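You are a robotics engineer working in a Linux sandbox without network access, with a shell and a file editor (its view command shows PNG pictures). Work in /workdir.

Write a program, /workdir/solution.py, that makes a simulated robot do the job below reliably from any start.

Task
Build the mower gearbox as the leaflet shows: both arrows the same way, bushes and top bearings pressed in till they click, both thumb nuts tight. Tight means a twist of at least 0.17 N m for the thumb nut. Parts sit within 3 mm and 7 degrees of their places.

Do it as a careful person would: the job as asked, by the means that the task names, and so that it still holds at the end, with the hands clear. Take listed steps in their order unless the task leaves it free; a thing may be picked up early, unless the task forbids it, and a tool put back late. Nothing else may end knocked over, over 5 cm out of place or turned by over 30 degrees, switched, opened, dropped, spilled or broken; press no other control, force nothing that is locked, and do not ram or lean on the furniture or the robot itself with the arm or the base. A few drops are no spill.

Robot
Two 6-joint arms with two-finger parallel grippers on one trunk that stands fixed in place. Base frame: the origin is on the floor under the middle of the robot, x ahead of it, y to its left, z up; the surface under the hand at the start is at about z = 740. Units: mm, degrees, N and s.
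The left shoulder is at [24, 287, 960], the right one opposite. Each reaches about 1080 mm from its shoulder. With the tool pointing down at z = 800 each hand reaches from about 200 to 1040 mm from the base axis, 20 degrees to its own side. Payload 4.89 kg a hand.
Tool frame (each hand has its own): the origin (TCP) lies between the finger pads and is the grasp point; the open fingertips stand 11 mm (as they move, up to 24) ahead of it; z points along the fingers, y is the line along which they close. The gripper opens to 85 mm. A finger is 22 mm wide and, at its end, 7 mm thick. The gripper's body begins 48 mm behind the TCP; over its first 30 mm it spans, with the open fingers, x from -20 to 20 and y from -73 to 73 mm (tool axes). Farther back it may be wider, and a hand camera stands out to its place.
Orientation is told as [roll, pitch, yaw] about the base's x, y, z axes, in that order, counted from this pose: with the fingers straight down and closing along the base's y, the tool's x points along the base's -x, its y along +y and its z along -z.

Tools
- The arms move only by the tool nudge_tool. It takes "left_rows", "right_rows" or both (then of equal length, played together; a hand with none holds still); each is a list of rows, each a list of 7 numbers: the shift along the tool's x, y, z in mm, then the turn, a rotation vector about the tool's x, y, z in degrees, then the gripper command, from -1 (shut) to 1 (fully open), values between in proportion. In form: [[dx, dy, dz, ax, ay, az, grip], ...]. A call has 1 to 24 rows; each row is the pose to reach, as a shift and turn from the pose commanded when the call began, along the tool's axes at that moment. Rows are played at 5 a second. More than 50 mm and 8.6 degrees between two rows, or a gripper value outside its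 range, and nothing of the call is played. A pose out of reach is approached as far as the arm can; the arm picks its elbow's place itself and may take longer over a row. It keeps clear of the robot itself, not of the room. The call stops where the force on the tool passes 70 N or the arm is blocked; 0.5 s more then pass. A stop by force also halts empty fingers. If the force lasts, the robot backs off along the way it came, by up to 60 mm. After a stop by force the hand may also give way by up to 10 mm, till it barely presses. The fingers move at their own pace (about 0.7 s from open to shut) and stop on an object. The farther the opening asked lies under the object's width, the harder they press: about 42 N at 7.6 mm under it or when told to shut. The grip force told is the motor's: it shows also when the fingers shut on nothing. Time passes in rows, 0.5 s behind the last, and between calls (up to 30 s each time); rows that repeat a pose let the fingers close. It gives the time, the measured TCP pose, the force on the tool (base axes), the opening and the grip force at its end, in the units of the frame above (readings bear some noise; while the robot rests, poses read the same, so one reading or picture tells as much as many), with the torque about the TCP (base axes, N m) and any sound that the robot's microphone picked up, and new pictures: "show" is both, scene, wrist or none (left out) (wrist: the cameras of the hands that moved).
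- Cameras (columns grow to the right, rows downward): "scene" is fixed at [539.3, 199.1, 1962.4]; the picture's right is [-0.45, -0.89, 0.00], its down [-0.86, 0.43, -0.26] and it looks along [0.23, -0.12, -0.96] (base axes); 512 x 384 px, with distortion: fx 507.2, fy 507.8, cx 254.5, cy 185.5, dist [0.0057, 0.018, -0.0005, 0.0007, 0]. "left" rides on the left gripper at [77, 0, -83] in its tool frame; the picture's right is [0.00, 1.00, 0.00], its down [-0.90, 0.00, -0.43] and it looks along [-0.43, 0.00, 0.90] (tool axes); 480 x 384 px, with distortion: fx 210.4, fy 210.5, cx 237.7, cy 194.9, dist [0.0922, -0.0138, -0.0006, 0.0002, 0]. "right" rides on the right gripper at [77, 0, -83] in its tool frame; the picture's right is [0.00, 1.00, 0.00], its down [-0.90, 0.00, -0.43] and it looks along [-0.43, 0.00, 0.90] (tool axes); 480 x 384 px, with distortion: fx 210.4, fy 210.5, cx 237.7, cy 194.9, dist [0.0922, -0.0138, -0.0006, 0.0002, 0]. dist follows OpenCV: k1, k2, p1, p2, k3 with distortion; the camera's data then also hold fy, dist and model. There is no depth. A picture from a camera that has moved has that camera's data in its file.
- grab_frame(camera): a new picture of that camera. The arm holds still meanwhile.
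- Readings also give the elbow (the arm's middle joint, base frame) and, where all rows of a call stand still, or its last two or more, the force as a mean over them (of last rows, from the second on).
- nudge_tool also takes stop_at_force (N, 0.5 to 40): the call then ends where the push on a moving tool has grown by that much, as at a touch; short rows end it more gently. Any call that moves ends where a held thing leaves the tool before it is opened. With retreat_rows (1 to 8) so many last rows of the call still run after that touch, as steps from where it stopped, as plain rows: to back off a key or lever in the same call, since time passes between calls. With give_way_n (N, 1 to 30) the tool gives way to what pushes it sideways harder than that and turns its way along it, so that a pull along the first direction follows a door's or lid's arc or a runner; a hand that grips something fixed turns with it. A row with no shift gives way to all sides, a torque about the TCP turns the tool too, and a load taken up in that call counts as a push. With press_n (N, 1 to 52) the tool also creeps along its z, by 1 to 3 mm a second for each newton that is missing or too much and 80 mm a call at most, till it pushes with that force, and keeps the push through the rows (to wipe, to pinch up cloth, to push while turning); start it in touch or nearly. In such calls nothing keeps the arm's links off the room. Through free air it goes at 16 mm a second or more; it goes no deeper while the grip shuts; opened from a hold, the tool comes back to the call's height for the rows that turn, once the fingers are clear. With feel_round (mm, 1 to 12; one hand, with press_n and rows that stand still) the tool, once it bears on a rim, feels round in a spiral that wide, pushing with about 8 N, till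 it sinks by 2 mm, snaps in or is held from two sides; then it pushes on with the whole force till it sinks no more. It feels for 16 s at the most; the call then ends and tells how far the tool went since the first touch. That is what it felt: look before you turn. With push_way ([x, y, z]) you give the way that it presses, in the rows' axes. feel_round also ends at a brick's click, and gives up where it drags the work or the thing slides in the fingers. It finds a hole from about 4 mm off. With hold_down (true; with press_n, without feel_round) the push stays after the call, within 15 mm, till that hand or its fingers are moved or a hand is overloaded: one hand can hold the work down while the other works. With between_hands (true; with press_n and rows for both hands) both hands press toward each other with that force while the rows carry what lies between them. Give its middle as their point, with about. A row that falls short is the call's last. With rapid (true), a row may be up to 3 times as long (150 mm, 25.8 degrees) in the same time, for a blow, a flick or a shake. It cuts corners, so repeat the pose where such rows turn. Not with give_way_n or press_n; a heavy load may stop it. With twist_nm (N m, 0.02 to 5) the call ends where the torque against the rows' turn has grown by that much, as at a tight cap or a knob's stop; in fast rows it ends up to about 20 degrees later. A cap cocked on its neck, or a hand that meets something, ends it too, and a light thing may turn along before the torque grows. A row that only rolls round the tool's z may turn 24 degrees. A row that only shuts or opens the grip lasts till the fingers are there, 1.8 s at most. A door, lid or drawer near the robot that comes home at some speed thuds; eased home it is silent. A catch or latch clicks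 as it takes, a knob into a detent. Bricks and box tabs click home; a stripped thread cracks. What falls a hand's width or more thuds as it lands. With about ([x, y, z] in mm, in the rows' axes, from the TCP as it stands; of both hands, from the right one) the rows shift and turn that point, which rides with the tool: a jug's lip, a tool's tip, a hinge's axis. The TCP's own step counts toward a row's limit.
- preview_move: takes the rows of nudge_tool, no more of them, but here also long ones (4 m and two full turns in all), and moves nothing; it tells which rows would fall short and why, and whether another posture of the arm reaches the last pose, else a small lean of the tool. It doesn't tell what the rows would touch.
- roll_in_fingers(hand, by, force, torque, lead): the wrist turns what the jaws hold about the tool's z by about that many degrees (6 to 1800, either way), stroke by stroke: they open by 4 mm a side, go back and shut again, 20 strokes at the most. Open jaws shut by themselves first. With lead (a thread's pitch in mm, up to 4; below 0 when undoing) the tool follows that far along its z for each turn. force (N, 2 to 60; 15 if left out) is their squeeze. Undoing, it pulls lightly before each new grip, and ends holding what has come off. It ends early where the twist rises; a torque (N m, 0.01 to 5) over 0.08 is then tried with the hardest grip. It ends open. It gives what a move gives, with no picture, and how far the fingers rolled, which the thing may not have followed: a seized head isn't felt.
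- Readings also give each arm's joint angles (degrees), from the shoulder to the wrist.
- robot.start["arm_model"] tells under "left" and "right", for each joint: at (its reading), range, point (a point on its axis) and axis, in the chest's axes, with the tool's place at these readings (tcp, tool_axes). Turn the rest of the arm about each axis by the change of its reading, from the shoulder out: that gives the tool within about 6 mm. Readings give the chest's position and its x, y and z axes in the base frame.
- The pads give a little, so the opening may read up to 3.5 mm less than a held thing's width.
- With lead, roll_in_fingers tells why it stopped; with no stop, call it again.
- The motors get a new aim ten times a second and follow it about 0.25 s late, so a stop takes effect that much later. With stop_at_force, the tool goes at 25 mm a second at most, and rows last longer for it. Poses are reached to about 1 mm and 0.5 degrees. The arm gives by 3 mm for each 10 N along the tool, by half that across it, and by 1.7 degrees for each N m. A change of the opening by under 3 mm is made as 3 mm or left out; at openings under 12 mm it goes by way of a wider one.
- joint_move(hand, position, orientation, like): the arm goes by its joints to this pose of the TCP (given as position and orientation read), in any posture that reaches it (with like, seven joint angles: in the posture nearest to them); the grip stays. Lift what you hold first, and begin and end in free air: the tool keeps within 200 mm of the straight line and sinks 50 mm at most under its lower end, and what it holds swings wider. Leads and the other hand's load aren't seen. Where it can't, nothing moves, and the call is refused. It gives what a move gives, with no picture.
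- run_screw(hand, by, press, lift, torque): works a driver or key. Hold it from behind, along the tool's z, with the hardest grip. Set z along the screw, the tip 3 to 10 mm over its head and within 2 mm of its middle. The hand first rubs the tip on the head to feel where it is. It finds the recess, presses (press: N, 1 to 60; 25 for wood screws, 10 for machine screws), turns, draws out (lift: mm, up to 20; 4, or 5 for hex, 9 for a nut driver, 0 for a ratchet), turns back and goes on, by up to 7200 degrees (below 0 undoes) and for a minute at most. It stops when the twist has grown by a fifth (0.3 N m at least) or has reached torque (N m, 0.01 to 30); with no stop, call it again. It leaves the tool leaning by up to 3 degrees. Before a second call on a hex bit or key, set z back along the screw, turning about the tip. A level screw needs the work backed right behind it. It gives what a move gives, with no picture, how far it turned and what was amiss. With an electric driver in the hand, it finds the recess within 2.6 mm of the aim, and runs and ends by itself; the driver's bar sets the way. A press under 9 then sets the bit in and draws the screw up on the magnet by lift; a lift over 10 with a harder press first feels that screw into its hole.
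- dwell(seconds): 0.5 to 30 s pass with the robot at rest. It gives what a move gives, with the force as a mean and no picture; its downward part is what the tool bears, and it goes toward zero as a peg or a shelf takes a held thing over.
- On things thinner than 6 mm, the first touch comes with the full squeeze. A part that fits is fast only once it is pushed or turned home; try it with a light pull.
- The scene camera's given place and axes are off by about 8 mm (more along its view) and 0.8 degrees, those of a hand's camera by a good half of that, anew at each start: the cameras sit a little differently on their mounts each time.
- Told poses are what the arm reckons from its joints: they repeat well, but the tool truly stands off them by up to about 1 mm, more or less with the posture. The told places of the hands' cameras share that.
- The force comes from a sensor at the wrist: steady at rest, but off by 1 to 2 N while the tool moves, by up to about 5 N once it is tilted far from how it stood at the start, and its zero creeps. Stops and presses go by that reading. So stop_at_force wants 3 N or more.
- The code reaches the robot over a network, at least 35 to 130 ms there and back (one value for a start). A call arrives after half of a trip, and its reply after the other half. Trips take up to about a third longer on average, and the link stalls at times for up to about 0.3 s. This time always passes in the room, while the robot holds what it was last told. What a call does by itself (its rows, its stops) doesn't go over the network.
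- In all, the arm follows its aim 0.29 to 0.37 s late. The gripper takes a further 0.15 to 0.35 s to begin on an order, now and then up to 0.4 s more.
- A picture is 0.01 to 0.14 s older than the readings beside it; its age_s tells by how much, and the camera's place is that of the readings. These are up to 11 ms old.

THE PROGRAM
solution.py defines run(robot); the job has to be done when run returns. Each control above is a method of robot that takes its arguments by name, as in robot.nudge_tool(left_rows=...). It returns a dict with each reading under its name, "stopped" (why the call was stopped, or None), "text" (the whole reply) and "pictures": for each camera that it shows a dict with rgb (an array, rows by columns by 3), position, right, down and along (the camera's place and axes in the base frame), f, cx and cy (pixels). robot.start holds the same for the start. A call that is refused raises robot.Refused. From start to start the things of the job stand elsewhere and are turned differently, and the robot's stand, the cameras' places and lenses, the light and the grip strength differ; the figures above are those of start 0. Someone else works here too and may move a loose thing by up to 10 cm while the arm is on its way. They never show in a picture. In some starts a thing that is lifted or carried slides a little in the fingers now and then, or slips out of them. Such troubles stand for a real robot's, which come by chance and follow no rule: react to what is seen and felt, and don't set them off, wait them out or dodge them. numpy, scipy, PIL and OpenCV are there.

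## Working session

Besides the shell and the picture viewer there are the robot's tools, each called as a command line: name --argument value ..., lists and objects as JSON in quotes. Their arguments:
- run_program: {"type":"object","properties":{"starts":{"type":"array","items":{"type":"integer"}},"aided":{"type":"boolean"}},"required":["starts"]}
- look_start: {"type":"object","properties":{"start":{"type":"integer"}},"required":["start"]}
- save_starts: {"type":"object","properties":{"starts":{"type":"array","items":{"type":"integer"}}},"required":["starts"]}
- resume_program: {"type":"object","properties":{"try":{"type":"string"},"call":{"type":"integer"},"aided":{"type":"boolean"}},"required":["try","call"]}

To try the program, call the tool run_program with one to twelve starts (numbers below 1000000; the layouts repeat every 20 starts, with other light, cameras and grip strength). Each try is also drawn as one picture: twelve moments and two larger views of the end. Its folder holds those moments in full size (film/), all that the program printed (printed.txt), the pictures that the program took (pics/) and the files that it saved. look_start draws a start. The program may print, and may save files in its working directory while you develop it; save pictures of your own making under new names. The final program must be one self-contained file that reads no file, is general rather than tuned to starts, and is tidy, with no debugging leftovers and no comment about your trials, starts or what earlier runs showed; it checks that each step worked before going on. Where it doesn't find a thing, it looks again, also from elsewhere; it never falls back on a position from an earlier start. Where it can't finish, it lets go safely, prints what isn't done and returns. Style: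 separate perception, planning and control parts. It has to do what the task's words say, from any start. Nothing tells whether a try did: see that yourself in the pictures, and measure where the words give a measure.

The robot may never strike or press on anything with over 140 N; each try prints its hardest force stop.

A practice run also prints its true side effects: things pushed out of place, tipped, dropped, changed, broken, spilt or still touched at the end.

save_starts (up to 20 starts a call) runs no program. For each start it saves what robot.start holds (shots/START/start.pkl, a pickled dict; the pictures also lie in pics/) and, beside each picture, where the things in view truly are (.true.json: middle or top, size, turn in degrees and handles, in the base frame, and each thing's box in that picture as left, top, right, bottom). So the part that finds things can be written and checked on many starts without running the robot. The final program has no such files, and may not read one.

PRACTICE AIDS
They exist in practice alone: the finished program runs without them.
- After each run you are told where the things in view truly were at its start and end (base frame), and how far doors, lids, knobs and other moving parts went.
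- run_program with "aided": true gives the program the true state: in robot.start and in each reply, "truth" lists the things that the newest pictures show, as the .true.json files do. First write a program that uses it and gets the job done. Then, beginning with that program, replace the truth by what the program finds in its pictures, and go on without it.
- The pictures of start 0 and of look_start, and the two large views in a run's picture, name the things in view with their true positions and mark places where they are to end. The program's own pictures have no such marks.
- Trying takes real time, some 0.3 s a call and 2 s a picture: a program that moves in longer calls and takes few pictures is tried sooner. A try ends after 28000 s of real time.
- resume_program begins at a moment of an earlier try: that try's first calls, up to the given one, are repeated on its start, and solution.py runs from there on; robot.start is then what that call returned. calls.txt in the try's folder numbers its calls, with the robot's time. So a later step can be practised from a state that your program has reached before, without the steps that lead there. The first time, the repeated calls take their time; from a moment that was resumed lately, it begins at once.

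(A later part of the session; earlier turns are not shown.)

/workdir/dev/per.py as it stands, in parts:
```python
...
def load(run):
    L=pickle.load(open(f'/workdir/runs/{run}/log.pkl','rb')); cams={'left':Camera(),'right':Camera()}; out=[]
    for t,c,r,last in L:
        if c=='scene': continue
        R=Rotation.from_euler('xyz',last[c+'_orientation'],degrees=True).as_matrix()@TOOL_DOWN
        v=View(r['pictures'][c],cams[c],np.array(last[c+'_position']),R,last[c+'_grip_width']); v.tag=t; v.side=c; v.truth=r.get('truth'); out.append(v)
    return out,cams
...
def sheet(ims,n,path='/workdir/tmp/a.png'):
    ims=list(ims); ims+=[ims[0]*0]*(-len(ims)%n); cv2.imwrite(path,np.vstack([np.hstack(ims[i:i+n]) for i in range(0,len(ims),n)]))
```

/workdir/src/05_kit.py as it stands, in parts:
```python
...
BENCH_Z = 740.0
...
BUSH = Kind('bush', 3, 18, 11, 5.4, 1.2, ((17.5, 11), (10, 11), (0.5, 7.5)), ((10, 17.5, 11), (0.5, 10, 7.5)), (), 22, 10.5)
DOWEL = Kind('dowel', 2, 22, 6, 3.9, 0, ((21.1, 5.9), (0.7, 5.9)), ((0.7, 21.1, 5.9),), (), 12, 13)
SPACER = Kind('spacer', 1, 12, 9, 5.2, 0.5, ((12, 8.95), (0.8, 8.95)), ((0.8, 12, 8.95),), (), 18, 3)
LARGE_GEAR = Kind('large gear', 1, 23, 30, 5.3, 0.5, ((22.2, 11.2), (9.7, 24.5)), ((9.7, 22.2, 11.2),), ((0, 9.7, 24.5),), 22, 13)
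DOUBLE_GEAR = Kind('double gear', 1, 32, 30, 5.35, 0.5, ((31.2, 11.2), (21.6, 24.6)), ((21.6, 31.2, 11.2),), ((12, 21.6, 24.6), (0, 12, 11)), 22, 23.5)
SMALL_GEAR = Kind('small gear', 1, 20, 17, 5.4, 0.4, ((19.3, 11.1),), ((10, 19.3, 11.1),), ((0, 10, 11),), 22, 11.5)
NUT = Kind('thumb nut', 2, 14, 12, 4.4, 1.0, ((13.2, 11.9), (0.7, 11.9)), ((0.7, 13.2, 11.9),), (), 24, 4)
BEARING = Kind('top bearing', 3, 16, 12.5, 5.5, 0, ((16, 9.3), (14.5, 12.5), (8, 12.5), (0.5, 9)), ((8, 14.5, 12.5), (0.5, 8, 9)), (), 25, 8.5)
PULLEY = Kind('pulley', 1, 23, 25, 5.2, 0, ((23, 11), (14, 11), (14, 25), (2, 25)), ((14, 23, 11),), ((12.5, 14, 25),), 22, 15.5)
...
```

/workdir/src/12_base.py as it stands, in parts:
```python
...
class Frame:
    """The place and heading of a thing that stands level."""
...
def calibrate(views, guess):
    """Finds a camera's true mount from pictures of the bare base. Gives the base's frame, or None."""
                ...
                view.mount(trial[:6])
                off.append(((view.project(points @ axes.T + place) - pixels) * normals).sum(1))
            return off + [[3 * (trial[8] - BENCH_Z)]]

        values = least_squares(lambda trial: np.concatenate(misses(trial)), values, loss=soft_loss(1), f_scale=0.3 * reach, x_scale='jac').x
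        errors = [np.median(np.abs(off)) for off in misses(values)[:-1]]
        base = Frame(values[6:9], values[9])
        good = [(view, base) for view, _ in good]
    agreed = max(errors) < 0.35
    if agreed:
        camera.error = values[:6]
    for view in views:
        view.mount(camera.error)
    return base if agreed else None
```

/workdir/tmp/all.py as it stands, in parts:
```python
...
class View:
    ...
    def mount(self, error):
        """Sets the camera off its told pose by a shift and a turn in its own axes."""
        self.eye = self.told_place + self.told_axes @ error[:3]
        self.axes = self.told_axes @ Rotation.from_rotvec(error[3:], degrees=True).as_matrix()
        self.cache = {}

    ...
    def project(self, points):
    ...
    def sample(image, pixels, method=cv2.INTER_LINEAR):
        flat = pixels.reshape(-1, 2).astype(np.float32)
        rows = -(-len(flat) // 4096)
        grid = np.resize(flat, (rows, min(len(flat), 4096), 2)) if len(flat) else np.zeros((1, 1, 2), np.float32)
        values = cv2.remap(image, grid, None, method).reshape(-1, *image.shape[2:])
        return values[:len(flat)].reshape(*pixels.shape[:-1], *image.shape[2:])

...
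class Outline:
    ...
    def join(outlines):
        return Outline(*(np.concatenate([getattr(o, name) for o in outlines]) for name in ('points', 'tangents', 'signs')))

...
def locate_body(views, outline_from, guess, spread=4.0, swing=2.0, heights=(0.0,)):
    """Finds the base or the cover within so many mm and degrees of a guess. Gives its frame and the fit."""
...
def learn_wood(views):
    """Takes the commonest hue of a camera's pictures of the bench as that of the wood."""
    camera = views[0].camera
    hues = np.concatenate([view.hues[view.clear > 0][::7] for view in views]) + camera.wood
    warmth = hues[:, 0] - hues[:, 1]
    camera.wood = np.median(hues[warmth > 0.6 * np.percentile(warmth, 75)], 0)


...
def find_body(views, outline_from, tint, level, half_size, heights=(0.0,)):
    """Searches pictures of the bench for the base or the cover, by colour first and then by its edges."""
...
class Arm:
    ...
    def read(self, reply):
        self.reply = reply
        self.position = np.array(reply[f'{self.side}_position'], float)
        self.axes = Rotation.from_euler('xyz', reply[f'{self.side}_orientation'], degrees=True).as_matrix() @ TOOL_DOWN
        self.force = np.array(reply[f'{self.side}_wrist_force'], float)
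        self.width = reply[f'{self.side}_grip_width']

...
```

```bash
cd /workdir; cat src/30_arm.py dev/log.py dev/mlib.py dev/c3.py dev/per.py dev/b.sh
```

```text
# ----------------------------------------------------------------------------------------------
# Control: one arm
# ----------------------------------------------------------------------------------------------

FULL_OPENING = 85.0


class Setback(Exception):
    """A step went wrong in a way that another attempt may mend."""


class Arm:
    """Moves one arm. It keeps track of the pose last commanded, from which the robot counts each call's rows."""

    def __init__(self, robot, side):
        self.robot, self.side = robot, side
        self.outward = 1 if side == 'left' else -1
        self.reach = Reach(robot.start['arm_model'][side], np.array(robot.start['chest position']))
        self.camera = Camera()
        self.opening = FULL_OPENING
        self.read(robot.start)
        self.aim_where_it_is()

    def read(self, reply):
        self.reply = reply
        self.position = np.array(reply[f'{self.side}_position'], float)
        self.axes = Rotation.from_euler('xyz', reply[f'{self.side}_orientation'], degrees=True).as_matrix() @ TOOL_DOWN
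        self.force = np.array(reply[f'{self.side}_wrist_force'], float)
        self.width = reply[f'{self.side}_grip_width']

    def aim_where_it_is(self):
        self.aim, self.arrivals = (self.position, self.axes), 1

    def refine_aim(self, pose):
        """Averages out what is left of the doubt about the commanded pose since the last stop."""
        self.arrivals = min(self.arrivals + 1, 8)
        turn = Rotation.from_matrix(self.axes @ pose.axes.T).as_rotvec() / self.arrivals
        self.aim = pose.position + (self.position - pose.position) / self.arrivals, Rotation.from_rotvec(turn).as_matrix() @ pose.axes

    @property
    def pose(self):
        place, axes = self.aim
        yaw = np.degrees(np.arctan2(-axes[0, 1], axes[1, 1]))
        return self.reach.unwound(Pose(place, yaw, np.degrees(np.arctan2(axes[:, 2] @ heading(yaw), -axes[2, 2]))))

    def row(self, pose):
        place, axes = self.aim
        turn = Rotation.from_matrix(axes.T @ pose.axes).as_rotvec(degrees=True)
        return [float(value) for value in (*axes.T @ (pose.position - place), *turn, 2 * self.opening / FULL_OPENING - 1)]

    def follow(self, poses, **options):
        """Plays the poses as rows and tells whether the last was reached."""
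        for first in range(0, len(poses), 24):
            chunk = poses[first:first + 24]
            self.read(self.robot.nudge_tool(**{f'{self.side}_rows': [self.row(pose) for pose in chunk]}, **options))
            if self.reply['stopped'] or 'press_n' in options or np.linalg.norm(self.position - chunk[-1].position) > 4:
                self.aim_where_it_is()
                return False
            self.refine_aim(chunk[-1])
        return True

    def line(self, start, goal, step, turn=8.0):
        goal = self.reach.unwound(goal)
        shift, swing, lean = goal.position - start.position, goal.yaw - start.yaw, goal.tilt - start.tilt
        count = int(np.ceil(max(np.linalg.norm(shift) / step, np.hypot(swing, lean) / turn, 1e-6)))
        return [Pose(start.position + shift * t, start.yaw + swing * t, start.tilt + lean * t) for t in np.arange(1, count + 1) / count]

    def move(self, goal, step=30.0, **options):
        return self.follow(self.line(self.pose, goal, step), **options)

    def travel(self, goal, height, step=70.0):
        """Goes up to a height, across and down to the goal."""
        poses = [self.pose]
        if poses[-1].position[2] < height - 2:
            poses += self.line(poses[-1], poses[-1].at_height(height), 45)
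            poses += poses[-1:]
        poses += self.line(poses[-1], goal.at_height(max(height, goal.position[2])), step, 20)
        if goal.position[2] < height - 2:
            poses += poses[-1:] + self.line(poses[-1], goal, 40)
        poses = [self.reach.nearest(pose) for pose in poses[1:]]
        if not self.follow(poses + poses[-1:], rapid=True):
            raise Setback(f'the {self.side} arm was held up on its way')

    def set_opening(self, opening):
        self.opening = float(np.clip(opening, 0, FULL_OPENING))
        self.follow([self.pose] * 2)

    def look(self):
        picture = self.robot.grab_frame(camera=self.side)['pictures'][self.side]
        return View(picture, self.camera, self.position, self.axes, self.width)


import pickle, time
np.set_printoptions(suppress=True, precision=2, linewidth=200)
LOG = []
TAG = ['']
_look = Arm.look
def _logged(self, tag=None):
    r = self.robot.grab_frame(camera=self.side)
    LOG.append((tag or TAG[0], self.side, r, self.reply))
    v = View(r['pictures'][self.side], self.camera, self.position, self.axes, self.width)
    v.number = len(LOG) - 1
    return v
Arm.look = _logged
def save(): pickle.dump(LOG, open('log.pkl', 'wb'))

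_read = Arm.read
def _noted(self, reply):
    _read(self, reply)
    if 'heard' in reply['text'] or (reply.get('stopped') and 'as was asked' not in reply['stopped']):
        print('   !!', self.side, reply['clock'], self.position, self.force, [l for l in reply['text'].split('\n') if 'heard' in l], (reply.get('stopped') or '')[:110])
Arm.read = _noted
def sounds(r):
    return [l for l in r['text'].split('\n') if any(w in l.lower() for w in ('sound', 'click', 'thud', 'crack', 'heard', 'microphone'))]
def show(a, tag, z0=740.):
    r = a.reply
    print(f'{tag:14s}', a.position, 'tip', round(a.position[2] - fingertip_lead(a.width) - z0, 2), 'F', a.force, 'M', r[a.side + '_moment'], 'w', a.width, r[a.side + '_grasp_force'], r['stopped'], sounds(r), 't', r['clock'])
def setup(robot):
    if 'arm_model' not in robot.start:
        s = pickle.load(open('/workdir/shots/0/start.pkl', 'rb')); robot.start['arm_model'] = s['arm_model']; robot.start['chest position'] = s['chest position']; print('no arm model in start')
    arms = {h: Arm(robot, h) for h in ('left', 'right')}
    arms['left'].camera.error = np.array([-0.59, 0.84, -1.69, 0, -0.02, -0.12]); arms['left'].z = 739.4
    arms['right'].camera.error = np.array([4.93, 0.3, 12.24, -0.08, -0.38, -0.41]); arms['right'].z = 740.3
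    for a in arms.values(): a.opening = 85. if a.width > 83 else a.width
    return arms['left'], arms['right']
def park(a): a.travel(Pose(np.array([560., 520 * a.outward, 1000])), 890)
def tip_pose(point, width, yaw, tilt):
    q = Pose(np.array(point, float), yaw, tilt)
    return q.moved(-fingertip_lead(width) * q.axes[:, 2])
def pick(a, kind, xy, yaw, tilt=0, z=0, H=890, spread=8):
    foot = np.array([*xy, a.z + z]); a.opening = kind.grip_width + 16
    a.travel(a.reach.nearest(eye_at(foot + (kind.height + 135) * UP, yaw, tilt), 20), H)
    foot, fit = locate_part([a.look(kind.name)], kind, foot, spread)
    print('PICK', kind.name, foot, round(fit.share, 2))
    q = tip_pose(foot + (kind.grip_height + 11 * abs(np.sin(np.radians(tilt)))) * UP, kind.grip_width, yaw, tilt)
    a.move(q.at_height(max(a.pose.position[2], q.position[2] + 30))); a.move(q.raised(15))
    a.move(q, 5, stop_at_force=6)
    a.set_opening(0); show(a, 'closed')
    held = a.axes.T @ (foot - a.position)
    a.look('grasped ' + kind.name); a.move(q.raised(30), 10); show(a, 'lifted')
    v = a.look('held ' + kind.name)
    g = v.tool_place + v.tool_axes @ held
    p, fit = locate_part([v], kind, g, 3)
    print('   held', held, 'seen off', v.tool_axes.T @ (p - g), round(fit.share, 2), fit.count)
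    a.held = held * [1, 0, 1]; a.tilt = tilt
    return foot
def carry_pose(a, foot, yaw):
    q = Pose(np.array(foot, float), yaw, a.tilt)
    return q.moved(-q.axes @ a.held)
def see_base(a, base, yaw, tilt=0, u=0, bare=True, covered=False, H=890, h=215):
    a.travel(a.reach.nearest(eye_at(base.point(u, 0, h), yaw, tilt), 20), H)
    v = a.look('base')
    b, fit = locate_body([v], lambda e: base_outline(e, bare, covered), Frame(np.array([*base.place[:2], a.z]), base.yaw), 8, 4)
    print('BASE', b.place, round(b.yaw, 2), round(fit.share, 2), fit.count)
    return Frame(np.array([*b.place[:2], a.z]), b.yaw)
def show(a, tag, z0=740.):
    r = a.reply
    print(f'{tag:10s}', a.position, 'tip', round(a.position[2] - fingertip_lead(a.width) - a.z, 1), 'F', a.force, 'M', r[a.side + '_moment'], 'w', a.width, (r['stopped'] or '')[28:70], sounds(r) or '', 't', r['clock'])
def go(a, q, step=30, **kw):
    for _ in range(3):
        if a.move(q, step, **kw) or 'left the tool' not in (a.reply['stopped'] or ''): return
        show(a, 'left tool')
def lower(a, q, steps, limit=12):
    for dz in steps:
        a.move(q.raised(dz), 3); show(a, f'in {dz}')
        if a.force[2] > limit: break
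    a.move(a.pose.at_height(a.position[2]))
def press(a, top, yaw, w=12, forces=(15, 25, 35, 45, 52)):
    a.set_opening(w); p = tip_pose(top, w, yaw, 0)
    a.move(p.raised(8)); a.move(p.raised(-2), 2, stop_at_force=5); show(a, 'touch')
    for f in forces:
        a.follow([a.pose] * 6, press_n=f); show(a, f'press {f}')
        if sounds(a.reply): break
    go(a, a.pose.raised(20))
def see_top(a, base, yaw, u=0, H=900, h=230):
    a.travel(a.reach.nearest(eye_at(base.point(u, 0, h), yaw, 0), 20), H)
    b, fit = locate_body([a.look('top')], cover_outline, Frame(np.array([*base.place[:2], a.z + 18]), base.yaw), 8, 4)
    print('TOP', b.place, round(b.yaw, 2), round(fit.share, 2), fit.count); assert fit.share > .5
    return Frame(np.array([*b.place[:2], a.z]), b.yaw)
def survey_poses(arm):
    ys = (560, 380, 200, 20) if arm.side == 'left' else (-520, -340, -160)
    near = [eye_at([690, y, 990], 0, -10) for y in ys]
    far = [eye_at([890, y, 990], arm.reach.azimuth(np.array([850., y, 900])) + 160 * arm.outward, -25) for y in ys[::-1]]
    return [arm.reach.nearest(q, 20) for q in near + far]
def calib_poses(arm, C):
    az = arm.reach.azimuth(C); out = []
    for roll, side in ((-155, 1), (-155, -1), (-80, -1), (-80, 1), (0, 1), (0, -1), (80, -1), (80, 1), (155, 1), (155, -1)):
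        yaw = az + arm.outward * roll
        tilt = -20 if abs(roll) > 100 else 0
        q = sighting(C, 230, yaw, tilt, 22).moved(70 * side * heading(yaw + 90))
        out.append(arm.reach.nearest(q.at_height(max(q.position[2], 880)), 22))
    return out[::-1]
def run(robot):
    arms = {h: Arm(robot, h) for h in ('left', 'right')}
    park = lambda a: a.travel(Pose(np.array([560., 520 * a.outward, 1000])), 882)
    park(arms['left']); base = None; views = {}
    for h in ('right', 'left'):
        a = arms[h]; views[h] = []
        for q in survey_poses(a): a.travel(q, 882); views[h].append(a.look('survey'))
        learn_wood(views[h])
        if h == 'right': park(a)
    base = find_body(views['left'] + views['right'], base_outline, greyness, 12, (122, 50), (-12., -6., 0., 6., 12.))
    for h in ('left', 'right'):
        a = arms[h]; vs = []
        for q in calib_poses(a, base.point(-6, 0, 18) * [1, 1, 0] + [0, 0, 758]): a.travel(q, 882); vs.append(a.look('calib'))
        b = calibrate(vs, base); print(h, b and (b.place, round(b.yaw, 2)), a.camera.error)
        park(a)
    save()
import glob,pickle,time,json,sys
src=''.join(open(f).read() for f in sorted(glob.glob('/workdir/src/*.py')))
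exec(compile(src,'/workdir/tmp/all.py','exec')); open('/workdir/tmp/all.py','w').write(src)
np.set_printoptions(suppress=True, precision=2, linewidth=200)
def load(run):
    L=pickle.load(open(f'/workdir/runs/{run}/log.pkl','rb')); cams={'left':Camera(),'right':Camera()}; out=[]
    for t,c,r,last in L:
        if c=='scene': continue
        R=Rotation.from_euler('xyz',last[c+'_orientation'],degrees=True).as_matrix()@TOOL_DOWN
        v=View(r['pictures'][c],cams[c],np.array(last[c+'_position']),R,last[c+'_grip_width']); v.tag=t; v.side=c; v.truth=r.get('truth'); out.append(v)
    return out,cams
def draw(v,outlines,f=2,box=None,mask=False):
    im=v.rgb[:,:,::-1].copy()
    if mask: im[v.clear<.5]=im[v.clear<.5]*0.6+np.array([100,0,0])
    im=cv2.resize(im,None,fx=f,fy=f,interpolation=cv2.INTER_CUBIC)
    for o in outlines:
        for u in v.project(o.points): cv2.circle(im,tuple(np.round((u+.5)*f*16-8).astype(int).tolist()),12,(0,255,0),-1,cv2.LINE_AA,4)
    if box is not None:
        c,r=box; c=v.project(np.array(c,float)); im=cv2.getRectSubPix(im,(int(2*r*f),int(2*r*f)),tuple((c*f).tolist()))
    return im
def sheet(ims,n,path='/workdir/tmp/a.png'):
    ims=list(ims); ims+=[ims[0]*0]*(-len(ims)%n); cv2.imwrite(path,np.vstack([np.hstack(ims[i:i+n]) for i in range(0,len(ims),n)]))
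#!/bin/bash
# b.sh script.py : solution = src/0*-3* + dev/log.py + script
cd /workdir; cat src/[0-3]*.py dev/log.py "$@" > solution.py; python3 -m py_compile solution.py
```

View /workdir/start0/pics/000_scene.png

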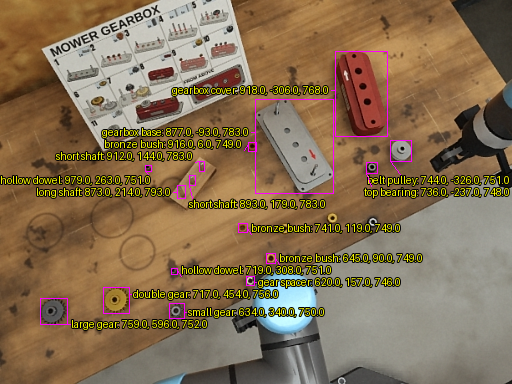

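```bash
cd /workdir; python3 - <<'E'
import json
t=json.load(open('shots/0/pics/000_scene.true.json'))
print(json.dumps(t)[:3000])
E
cat runs/020_start23/printed.txt; ls runs/020_start23
```

```text
{"time_s": 0.0, "things": [{"name": "gearbox base", "centre": [877.0, -93.0, 783.0], "size": [244.0, 100.0, 87.0], "yaw": 3.0, "tilt": 0, "foot_top_z": [740.0, 827.0], "box": [255, 99, 333, 193]}, {"name": "long shaft", "centre": [873.0, 214.0, 793.0], "size": [10.0, 10.0, 94.0], "yaw": -61.0, "tilt": 0, "foot_top_z": [746.0, 840.0], "box": [177, 185, 185, 198]}, {"name": "short shaft", "centre": [893.0, 179.0, 783.0], "size": [10.0, 10.0, 74.0], "yaw": -61.0, "tilt": 0, "foot_top_z": [746.0, 820.0], "box": [189, 175, 195, 185]}, {"name": "short shaft", "centre": [912.0, 144.0, 783.0], "size": [10.0, 10.0, 74.0], "yaw": -61.0, "tilt": 0, "foot_top_z": [746.0, 820.0], "box": [199, 161, 204, 171]}, {"name": "gear spacer", "centre": [620.0, 157.0, 746.0], "size": [18.0, 17.0, 12.0], "yaw": -111.0, "tilt": 0, "foot_top_z": [740.0, 752.0], "box": [246, 276, 254, 285]}, {"name": "large gear", "centre": [759.0, 596.0, 752.0], "size": [59.0, 60.0, 23.0], "yaw": -103.0, "tilt": 0, "foot_top_z": [740.0, 763.0], "box": [40, 298, 67, 324]}, {"name": "double gear", "centre": [717.0, 454.0, 756.0], "size": [60.0, 59.0, 32.0], "yaw": 126.0, "tilt": 0, "foot_top_z": [740.0, 772.0], "box": [103, 287, 129, 313]}, {"name": "small gear", "centre": [634.0, 340.0, 750.0], "size": [34.0, 34.0, 20.0], "yaw": 124.0, "tilt": 0, "foot_top_z": [740.0, 760.0], "box": [169, 303, 184, 318]}, {"name": "gearbox cover", "centre": [918.0, -306.0, 768.0], "size": [212.0, 80.0, 56.0], "yaw": 166.0, "tilt": 0, "foot_top_z": [740.0, 796.0], "box": [335, 51, 387, 136]}, {"name": "hollow dowel", "centre": [719.0, 308.0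, 751.0], "size": [12.0, 12.0, 22.0], "yaw": -96.0, "tilt": 0, "foot_top_z": [740.0, 762.0], "box": [171, 268, 177, 274]}, {"name": "hollow dowel", "centre": [979.0, 263.0, 751.0], "size": [12.0, 12.0, 22.0], "yaw": -133.0, "tilt": 0, "foot_top_z": [740.0, 762.0], "box": [145, 165, 151, 171]}, {"name": "belt pulley", "centre": [744.0, -326.0, 751.0], "size": [50.0, 50.0, 23.0], "yaw": -168.0, "tilt": 0, "foot_top_z": [740.0, 763.0], "box": [390, 140, 411, 161]}, {"name": "bronze bush", "centre": [916.0, 6.0, 749.0], "size": [22.0, 21.0, 18.0], "yaw": -116.0, "tilt": 0, "foot_top_z": [740.0, 758.0], "box": [248, 142, 256, 151]}, {"name": "bronze bush", "centre": [645.0, 90.0, 749.0], "size": [22.0, 21.0, 18.0], "yaw": 92.0, "tilt": 0, "foot_top_z": [740.0, 758.0], "box": [266, 253, 275, 263]}, {"name": "bronze bush", "centre": [741.0, 119.0, 749.0], "size": [22.0, 21.0, 18.0], "yaw": 80.0, "tilt": 0, "foot_top_z": [740.0, 758.0], "box": [238, 223, 247, 232]}, {"name": "top bearing", "centre": [736.0, -237.0, 748.0], "size": [25.0, 24.0, 16.0], "yaw": 147.0, "tilt": 0, "foot_top_z": [740.0, 756.0], "box": [366, 162, 377, 173]}]}
left (array([843.35, -34.43, 739.56]), np.float64(85.01)) [  1.77  -3.92 -10.11  -0.38   0.31  -0.29]
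right None [0. 0. 0. 0. 0. 0.]
calls.txt
film
film.png
log.pkl
pics
printed.txt
solution.py
```

```bash
cd /workdir; cat > dev/t1.py <<'E'
exec(open('/workdir/dev/per.py').read())
import collections
for s in range(20):
    th={}
    for f in glob.glob(f'/workdir/shots/{s}/pics/*.true.json'):
        for t in json.load(open(f))['things']: th[(t['name'],tuple(t['centre']))]=t
    c=collections.Counter(k[0] for k in th)
    print(s,len(th),{k:v for k,v in c.items() if k in('thumb nut','top bearing') or 'rack' in k or 'leaf' in k or 'card' in k})
vs,cams=load('020_start23')
names=collections.Counter()
th={}
for v in vs:
    for t in (v.truth or []): th[(t['name'],tuple(t['centre']))]=t
print(collections.Counter(k[0] for k in th))
E
python3 dev/t1.py
```

```text
0 16 {'top bearing': 1}
1 16 {'top bearing': 1}
2 16 {'top bearing': 1}
3 16 {'top bearing': 1}
4 16 {'top bearing': 1}
5 16 {'top bearing': 1}
6 16 {'top bearing': 1}
7 16 {'top bearing': 1}
8 16 {'top bearing': 1}
9 16 {'top bearing': 1}
10 16 {'top bearing': 2}
11 16 {'top bearing': 1}
12 16 {'top bearing': 1}
13 16 {'top bearing': 1}
14 16 {'top bearing': 1}
15 16 {'top bearing': 1}
16 16 {'top bearing': 1}
17 16 {'top bearing': 1}
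18 16 {'top bearing': 1}
19 16 {'top bearing': 1}
Counter({'bronze bush': 3, 'short shaft': 2, 'hollow dowel': 2, 'gearbox base': 1, 'long shaft': 1, 'gear spacer': 1, 'large gear': 1, 'double gear': 1, 'small gear': 1, 'gearbox cover': 1, 'belt pulley': 1, 'top bearing': 1})
```

```bash
cd /workdir; cat > dev/t2.py <<'E'
exec(open('/workdir/dev/per.py').read())
for run,side in (('020_start23','right'),('020_start26','left'),('020_start39','right')):
    vs,cams=load(run)
    for h in cams: learn_wood([v for v in vs if v.side==h and v.tag=='survey'])
    base=find_body([v for v in vs if v.tag=='survey'], base_outline, greyness, 12, (122, 50), (-12., -6., 0., 6., 12.))
    views=[v for v in vs if v.side==side and v.tag=='calib']
    frames = [locate_body([view], base_outline, base, 25.0, 4.0, (-12.0, -6.0, 0.0, 6.0, 12.0)) for view in views]
    print(run,base)
    for fr,fit in frames: print('  ',fr.place,round(fr.yaw,2),round(fit.share,2),fit.count)
E
time python3 dev/t2.py
```

```text
020_start23 Frame(place=array([843.36, -30.4 , 728.91]), yaw=np.float64(84.71811066022059))
   [845.62 -35.99 742.09] 85.25 0.96 278
   [844.62 -35.56 741.75] 85.16 0.96 266
   [845.45 -32.34 742.01] 85.2 0.97 287
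   [845.09 -31.99 740.85] 85.29 0.91 249
   [842.37 -31.27 741.78] 85.23 0.96 253
   [842.9  -31.84 741.48] 85.22 0.88 240
   [841.39 -34.17 741.71] 85.18 0.97 286
   [841.36 -34.64 742.61] 85.23 0.98 266
   [843.42 -36.35 742.21] 85.17 0.96 305
   [842.55 -35.54 741.39] 85.23 0.97 310
020_start26 Frame(place=array([833.53, -46.64, 744.53]), yaw=np.float64(101.70181190769908))
   [839.79 -44.95 737.48] 101.44 0.95 261
   [841.15 -45.21 737.17] 101.2 0.97 222
   [839.1  -49.16 736.73] 101.19 0.85 234
   [839.36 -48.96 737.48] 101.24 0.9 246
   [834.75 -48.42 737.14] 101.42 0.86 236
   [834.17 -48.78 737.41] 101.32 0.95 282
   [834.14 -44.13 737.93] 101.3 0.94 295
   [833.84 -44.37 736.24] 101.34 0.95 267
   [838.69 -42.79 737.71] 101.37 0.95 303
   [839.21 -42.98 737.51] 101.31 0.97 310
020_start39 Frame(place=array([868.07,   1.53, 745.58]), yaw=np.float64(351.8527168268411))
   [867.1   -0.45 742.62] 351.76 0.86 236
   [867.05  -1.07 743.49] 351.81 0.87 254
   [864.54  -4.16 742.  ] 351.82 0.83 221
   [864.86  -3.68 742.1 ] 351.74 0.8 235
   [868.11  -7.25 741.52] 351.5 0.75 205
   [868.18  -7.15 742.85] 351.7 0.79 200
   [872.04  -4.95 742.56] 352.0 0.71 194
   [871.96  -4.72 741.52] 351.97 0.76 204
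   [869.75  -0.76 742.2 ] 351.61 0.78 197
   [869.82  -0.4  743.  ] 352.01 0.84 212
real	0m13.623s
user	0m13.944s
sys	0m0.473s
```

```bash
cd /workdir; sed -i 's/^    agreed = max(errors) < 0.35/    if DEBUG: print(np.round(errors,2), values)\n    agreed = max(errors) < 0.35/' src/12_base.py; cat > dev/t2.py <<'E'
exec(open('/workdir/dev/per.py').read())
DEBUG=1
for s in sys.argv[1:]:
    run='020_start'+s
    vs,cams=load(run)
    for h in cams: learn_wood([v for v in vs if v.side==h and v.tag=='survey'])
    base=find_body([v for v in vs if v.tag=='survey'], base_outline, greyness, 12, (122, 50), (-12., -6., 0., 6., 12.))
    for side in ('left','right'):
        views=[v for v in vs if v.side==side and v.tag=='calib']
        print(s,side,end=' '); calibrate(views,base)
E
(python3 dev/t2.py 21 22 23 24 25 26 > tmp/o1 &  python3 dev/t2.py 29 30 32 33 36 39 > tmp/o2; wait); cat tmp/o1 tmp/o2
```

```text
21 left [0.23 0.13 0.16 0.15 0.15 0.12 0.21 0.17 0.17 0.16] [ -5.3    2.15   6.82  -0.21   0.21  -0.19 816.16 -31.77 739.35  92.62]
21 right [0.23 0.28 0.22 0.33 0.23 0.28 0.22 0.33 0.26 0.21] [ -1.41   1.71  14.51   0.31  -0.23   0.06 815.42 -32.51 740.51  92.6 ]
22 left [0.18 0.16 0.18 0.19 0.16 0.28 0.25 0.2  0.22 0.14] [  2.2    0.92  -0.61  -0.2    0.08  -0.28 930.54 -45.5  739.74 241.95]
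22 right [0.13 0.16 0.13 0.15 0.11 0.14 0.13 0.14 0.14 0.13] [  1.78  -1.97  11.38  -0.29  -0.02  -0.64 929.54 -47.35 739.91 241.86]
23 left [0.16 0.2  0.31 0.18 0.24 0.27 0.2  0.12 0.16 0.14] [  1.77  -3.92 -10.11  -0.38   0.31  -0.29 843.35 -34.43 739.56  85.01]
23 right [0.39 0.17 0.09 0.53 0.21 0.19 0.15 0.16 0.16 0.19] [ -1.78  -0.13   1.99   0.06  -0.15   0.27 843.55 -33.7  740.16  84.9 ]
24 left [0.27 0.16 0.23 0.22 0.3  0.31 0.29 0.32 0.25 0.26] [  0.02  -0.75 -13.61   0.02  -0.44  -0.48 901.24 -24.37 739.87  56.61]
24 right [0.16 0.17 0.11 0.21 0.11 0.18 0.1  0.2  0.13 0.11] [  0.08  -3.69   7.01  -0.04  -0.24   0.06 901.04 -24.43 740.16  56.62]
25 left [0.14 0.13 0.15 0.15 0.15 0.15 0.18 0.17 0.19 0.14] [  3.13  -0.71   1.39  -0.15  -0.25   0.68 819.69  -7.68 739.47  -0.58]
25 right [0.1  0.17 0.17 0.15 0.13 0.12 0.12 0.13 0.13 0.18] [  3.33   2.46   9.21   0.18  -0.06   0.31 820.24  -7.2  740.41  -0.61]
26 left [0.44 0.19 0.19 0.26 0.34 0.21 0.21 0.29 0.16 0.22] [  3.44   3.49  -1.53   0.32  -0.    -0.21 836.92 -46.11 739.67 101.54]
26 right [0.18 0.25 0.22 0.34 0.23 0.22 0.3  0.29 0.24 0.16] [  0.07  -2.29   3.55   0.19   0.09   0.14 836.78 -45.16 740.42 101.49]
29 left [0.12 0.11 0.18 0.17 0.15 0.32 0.15 0.19 0.19 0.18] [   5.11    1.28   -4.06    0.44   -0.45    0.3   824.69 -156.29  739.51    3.83]
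29 right [0.14 0.15 0.22 0.13 0.18 0.16 0.18 0.19 0.17 0.27] [  -3.04   -3.27    1.97   -0.02    0.03    0.33  824.61 -156.46  740.25    3.87]
30 left [0.19 0.13 0.28 0.15 0.13 0.15 0.18 0.14 0.16 0.17] [  3.17  -2.4   -6.21  -0.32   0.31  -0.26 832.    87.73 740.04  92.79]
30 right [0.14 0.15 0.13 0.13 0.14 0.14 0.17 0.11 0.12 0.12] [  1.78   1.09   3.36  -0.08  -0.35  -0.31 831.99  88.19 740.8   92.83]
32 left [0.23 0.2  0.21 0.28 0.3  0.28 0.3  0.35 0.27 0.28] [ -0.64   1.83  -0.01   0.12   0.14   0.4  907.94 -34.99 739.54 139.4 ]
32 right [0.23 0.27 0.26 0.22 0.27 0.3  0.29 0.28 0.34 0.22] [ -2.76   0.43  -7.85  -0.13   0.08   0.24 907.46 -36.23 740.17 139.37]
33 left [0.25 0.23 0.18 0.21 0.25 0.26 0.26 0.27 0.26 0.21] [  -0.39   -1.49   -1.68    0.72   -0.3    -0.57  758.65 -101.09  739.89  267.55]
33 right [0.16 0.13 0.16 0.13 0.13 0.19 0.16 0.2  0.14 0.15] [ -2.43  -3.69  -5.59  -0.67  -0.27   0.14 759.61 -99.79 740.05 267.62]
36 left [0.29 0.21 0.28 0.24 0.31 0.27 0.29 0.27 0.29 0.24] [  4.06   1.8   -7.53   0.14   0.1   -0.44 861.28 -89.06 740.08 314.64]
36 right [0.21 0.24 0.26 0.22 0.29 0.25 0.24 0.24 0.26 0.2 ] [  4.81   0.82   2.    -0.16  -0.54   0.35 861.3  -88.36 739.97 314.65]
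39 left [0.12 0.13 0.13 0.14 0.13 0.15 0.14 0.16 0.12 0.12] [  3.76  -2.06   5.85   0.2   -0.01   0.17 868.05  -3.22 739.76 351.68]
39 right [0.28 0.31 0.36 0.33 0.33 0.31 0.29 0.32 0.38 0.29] [  2.02  -1.52   2.34  -0.5    0.27   0.11 868.53  -3.7  740.2  351.72]
```

```bash
cd /workdir; python3 - <<'E'
s=open('src/12_base.py').read()
s=s.replace("    if DEBUG: print(np.round(errors,2), values)\n    agreed = max(errors) < 0.35","    agreed = np.median(errors) < 0.6")
open('src/12_base.py','w').write(s)
E
cat > dev/t3.py <<'E'
exec(open('/workdir/dev/per.py').read())
import os
os.makedirs('/workdir/tmp/cal',exist_ok=True)
for s in sys.argv[1:]:
    run='020_start'+s
    vs,cams=load(run)
    for h in cams: learn_wood([v for v in vs if v.side==h and v.tag=='survey'])
    base=find_body([v for v in vs if v.tag=='survey'], base_outline, greyness, 12, (122, 50), (-12., -6., 0., 6., 12.))
    out={}
    for side in ('left','right'):
        views=[v for v in vs if v.side==side and v.tag=='calib']
        b=calibrate(views,base); out[side]=(cams[side].error,cams[side].wood,b.place,b.yaw)
    pickle.dump(out,open(f'/workdir/tmp/cal/{s}.pkl','wb'))
E
(python3 dev/t3.py 21 22 23 24 25 26 > tmp/o1 &  python3 dev/t3.py 29 30 32 33 36 39 > tmp/o2; wait); cat tmp/o1 tmp/o2
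cat >> dev/per.py <<'E'
STARTS='21 22 23 24 25 26 29 30 32 33 36 39'.split()
def loadcal(s):
    vs,cams=load('020_start'+str(s)); c=pickle.load(open(f'/workdir/tmp/cal/{s}.pkl','rb'))
    for h in cams: cams[h].error,cams[h].wood=c[h][:2]
    for v in vs: v.mount(v.camera.error)
    th={}
    for v in vs:
        for t in (v.truth or []): th[(t['name'],tuple(t['centre']))]=t
    for f in glob.glob(f'/workdir/shots/{int(s)%20}/pics/*.true.json'):
        for t in json.load(open(f))['things']: th[(t['name'],tuple(t['centre']))]=t
    return vs,cams,Frame(c['left'][2],c['left'][3]),list(th.values())
E
python3 - <<'E'
exec(open('/workdir/dev/per.py').read())
vs,cams,base,th=loadcal(24)
sheet([v.rgb[:,:,::-1] for v in vs if v.tag=='survey'],4)
E
```

```text
(no output)
```

View /workdir/tmp/a.png

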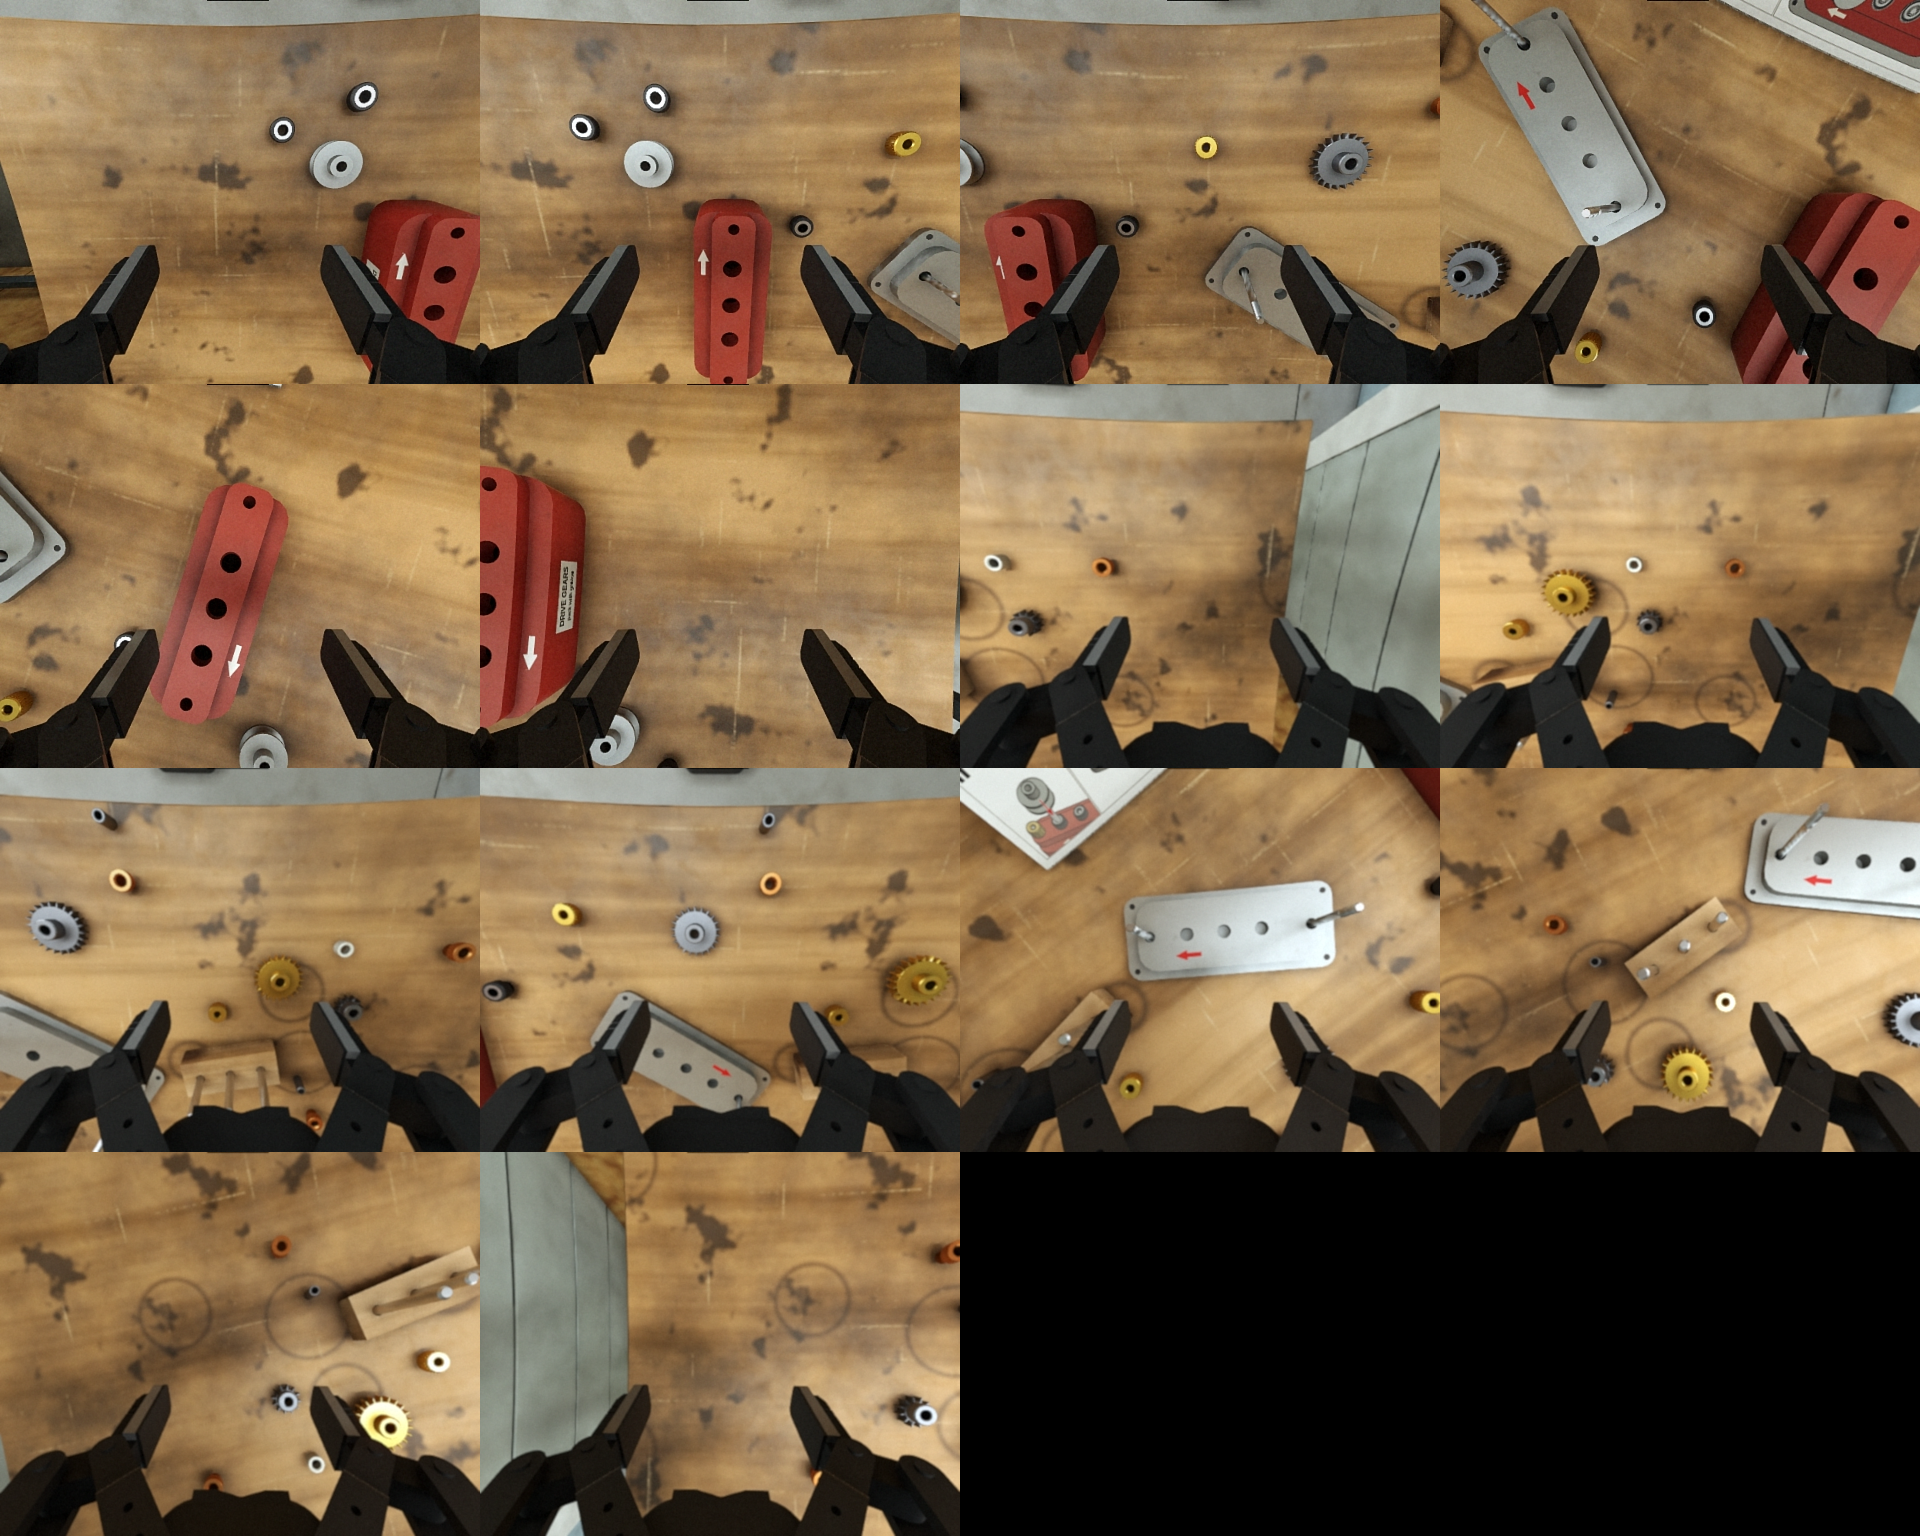

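```bash
cd /workdir; cat > dev/f1.py <<'E'
exec(open('/workdir/dev/per.py').read())
LOOSE=(BUSH,DOWEL,SPACER,LARGE_GEAR,DOUBLE_GEAR,SMALL_GEAR,NUT,BEARING,PULLEY)
NAMES={'bronze bush':BUSH,'hollow dowel':DOWEL,'gear spacer':SPACER,'large gear':LARGE_GEAR,'double gear':DOUBLE_GEAR,'small gear':SMALL_GEAR,'top bearing':BEARING,'belt pulley':PULLEY,'thumb nut':NUT}
def ring_kernels(radius):
    line=np.arange(-int(radius)-2,int(radius)+3.)
    x,y=np.meshgrid(line,line,indexing='ij'); r=np.maximum(np.hypot(x,y),1e-6)
    band=np.exp(-0.5*((r-radius)/0.6)**2); band/=band.sum()
    return [(band*k).astype(np.float32) for k in (x/r,y/r,(x*x-y*y)/r**2,2*x*y/r**2)]
def ring_scores(view,z,half):
    line=np.arange(-half,half+1.)
    points=np.stack(np.broadcast_arrays(view.eye[0]+line[:,None],view.eye[1]+line[None],z),-1)
    pixels=view.project(points)
    smooth=cv2.GaussianBlur(view.sample(view.tones,pixels),(0,0),0.8)
    gy,gx=(cv2.Scharr(smooth,-1,*o)/32 for o in ((1,0),(0,1)))
    clear=view.sample(view.clear,pixels)
    faint=0.03**2
    xx,xy,yy=(gx*gx).mean(2),(gx*gy).mean(2),(gy*gy).mean(2); gx,gy=gx.mean(2),gy.mean(2)
    size,energy=np.sqrt(gx*gx+gy*gy+faint),xx+yy+faint
    F=[f*clear for f in (gx/size,gy/size,(xx-yy)/energy,2*xy/energy)]
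    def score(r,signed):
        K=ring_kernels(r); i=0 if signed else 2
        return cv2.filter2D(F[i],-1,K[i])+cv2.filter2D(F[i+1],-1,K[i+1])
    return points,score
def spots(view):
    z=BENCH_Z+18
    points,score=ring_scores(view,z,int(1.15*(view.eye[2]-z)))
    s=np.maximum(score(5.3,1)+np.max([score(r,0) for r in (9,11,12)],0),score(3.9,1)+np.maximum(score(6.2,0),score(12,0)))
    pk=(s==maximum_filter(s,9))&(s>0.7)
    return points[pk],s[pk]
if __name__=='__main__':
  for s in sys.argv[1:]:
    vs,cams,base,th=loadcal(s); t0=time.time()
    vs=[v for v in vs if v.tag=='survey']
    C=[(v,)+spots(v) for v in vs]
    print(s,'cands',sum(len(c[1]) for c in C),[int(sum((c[2]>t).sum() for c in C)) for t in (.9,1.0,1.1,1.2)],round(time.time()-t0,1))
    o=[]
    for t in th:
        if t['name'] in NAMES:
            k=NAMES[t['name']]; top=np.array([*t['centre'][:2],740+k.height]); r=[]
            for v,P,S in C:
                if len(P):
                    d=np.linalg.norm(v.project(P)-v.project(top),axis=1)
                    if d.min()<3: r.append(round(float(S[d.argmin()]),2))
            o.append(f'{k.name[:6]}{sorted(r)[::-1][:2]}')
    print('   ',' '.join(o))
E
(python3 dev/f1.py 21 22 23 24 25 26 > tmp/o1 &  python3 dev/f1.py 29 30 32 33 36 39 > tmp/o2; wait); cat tmp/o1 tmp/o2
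```

```text
21 cands 622 [330, 250, 187, 139] 2.7
    spacer[1.94, 1.88] large [1.97, 1.89] double[1.91, 1.9] small [1.96, 1.96] dowel[1.68, 1.66] dowel[1.63, 1.63] pulley[1.94, 1.92] bush[1.96, 1.88] bush[1.97, 1.9] bush[1.92, 1.78] top be[1.97, 1.96] small [1.96, 1.96]
22 cands 625 [328, 235, 160, 116] 2.7
    spacer[1.91, 1.88] large [1.96, 1.93] double[1.81, 1.75] small [1.96, 1.96] dowel[1.64, 1.62] dowel[1.72, 1.69] pulley[1.94, 1.94] bush[1.9, 1.84] bush[1.93, 1.92] bush[1.94, 1.91] top be[1.96, 1.95] top be[1.97, 1.95]
23 cands 691 [375, 275, 192, 137] 2.7
    spacer[1.93, 1.9] large [1.94, 1.92] double[1.95, 1.83] small [1.97, 1.96] dowel[1.73, 1.64] dowel[1.59, 1.58] pulley[1.95, 1.93] bush[1.96, 1.94] bush[1.87, 1.8] bush[1.88, 1.86] top be[1.97, 1.97]
24 cands 693 [345, 237, 161, 116] 2.8
    spacer[1.9, 1.88] large [1.95, 1.94] double[1.95, 1.87] small [1.97, 1.91] dowel[1.68, 1.64] dowel[1.61, 1.55] pulley[1.91, 1.87] bush[1.93, 1.74] bush[1.92, 1.73] bush[1.96, 1.88] top be[1.98, 1.96] top be[1.98, 1.95]
25 cands 643 [343, 231, 161, 113] 2.6
    spacer[1.91, 1.9] large [1.91, 1.86] double[1.89, 1.8] small [1.87, 1.78] dowel[1.64, 1.61] dowel[1.66, 1.66] pulley[1.94, 1.91] bush[1.86, 1.85] bush[1.94, 1.87] bush[1.91, 1.88] top be[1.97, 1.96] large [1.91, 1.86] double[1.89, 1.8] small [1.87, 1.78] pulley[1.94, 1.91] top be[1.97, 1.96]
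26 cands 619 [367, 256, 185, 135] 2.7
    spacer[1.9, 1.89] large [1.95, 1.93] double[1.98, 1.88] small [1.96, 1.9] dowel[1.62, 1.6] dowel[1.69, 1.56] pulley[1.93, 1.89] bush[1.94, 1.71] bush[1.89, 1.8] bush[1.94, 1.88] top be[1.97, 1.96]
29 cands 669 [352, 245, 178, 133] 2.9
    spacer[1.91, 1.9] large [1.93, 1.91] double[1.95, 1.89] small [1.96, 1.92] dowel[1.61, 1.46] dowel[1.64, 1.62] pulley[1.94, 1.94] bush[1.77, 1.76] bush[1.95, 1.93] bush[1.94, 1.82] top be[1.96, 1.95] dowel[1.64, 1.62] pulley[1.94, 1.94] bush[1.77, 1.76]
30 cands 639 [336, 233, 168, 119] 2.7
    spacer[1.92, 1.87] large [1.95, 1.92] double[1.96, 1.81] small [1.88] dowel[1.65, 1.41] dowel[1.65, 1.63] pulley[1.92, 1.91] bush[1.93, 1.75] bush[1.89, 1.83] bush[1.94, 1.93] top be[1.98, 1.96] top be[1.97, 1.95]
32 cands 605 [333, 232, 170, 126] 2.7
    spacer[1.93, 1.93] large [1.97, 1.94] double[1.97, 1.95] small [1.95, 1.93] dowel[1.64, 1.6] dowel[1.67, 1.64] pulley[1.92, 1.92] bush[1.86, 1.84] bush[1.97, 1.96] bush[1.95, 1.88] top be[1.97, 1.95] top be[1.95, 1.95]
33 cands 699 [364, 255, 185, 136] 2.7
    spacer[1.93, 1.93] large [1.96, 1.96] double[1.94, 1.87] small [1.97, 1.96] dowel[1.64, 1.56] dowel[1.64, 1.51] pulley[1.92, 1.91] bush[1.95, 1.81] bush[1.92, 1.79] bush[1.86, 1.79] top be[1.96, 1.96]
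36 cands 647 [331, 227, 173, 122] 2.6
    spacer[1.88, 1.88] large [1.95, 1.92] double[1.96, 1.94] small [1.95, 1.93] dowel[1.66, 1.42] dowel[1.56, 1.53] pulley[1.94, 1.93] bush[1.87, 1.84] bush[1.97, 1.91] bush[1.96, 1.9] top be[1.95, 1.93] top be[1.97, 1.95] top be[1.97, 1.96]
39 cands 606 [314, 220, 155, 118] 2.5
    spacer[1.89, 1.88] large [1.94, 1.9] double[1.84, 1.78] small [1.95, 1.9] dowel[1.66, 1.65] dowel[1.71, 1.71] pulley[1.92, 1.91] bush[1.91, 1.83] bush[1.91, 1.73] bush[1.96, 1.92] top be[1.95, 1.92] top be[1.95, 1.94] top be[1.97, 1.94]
```

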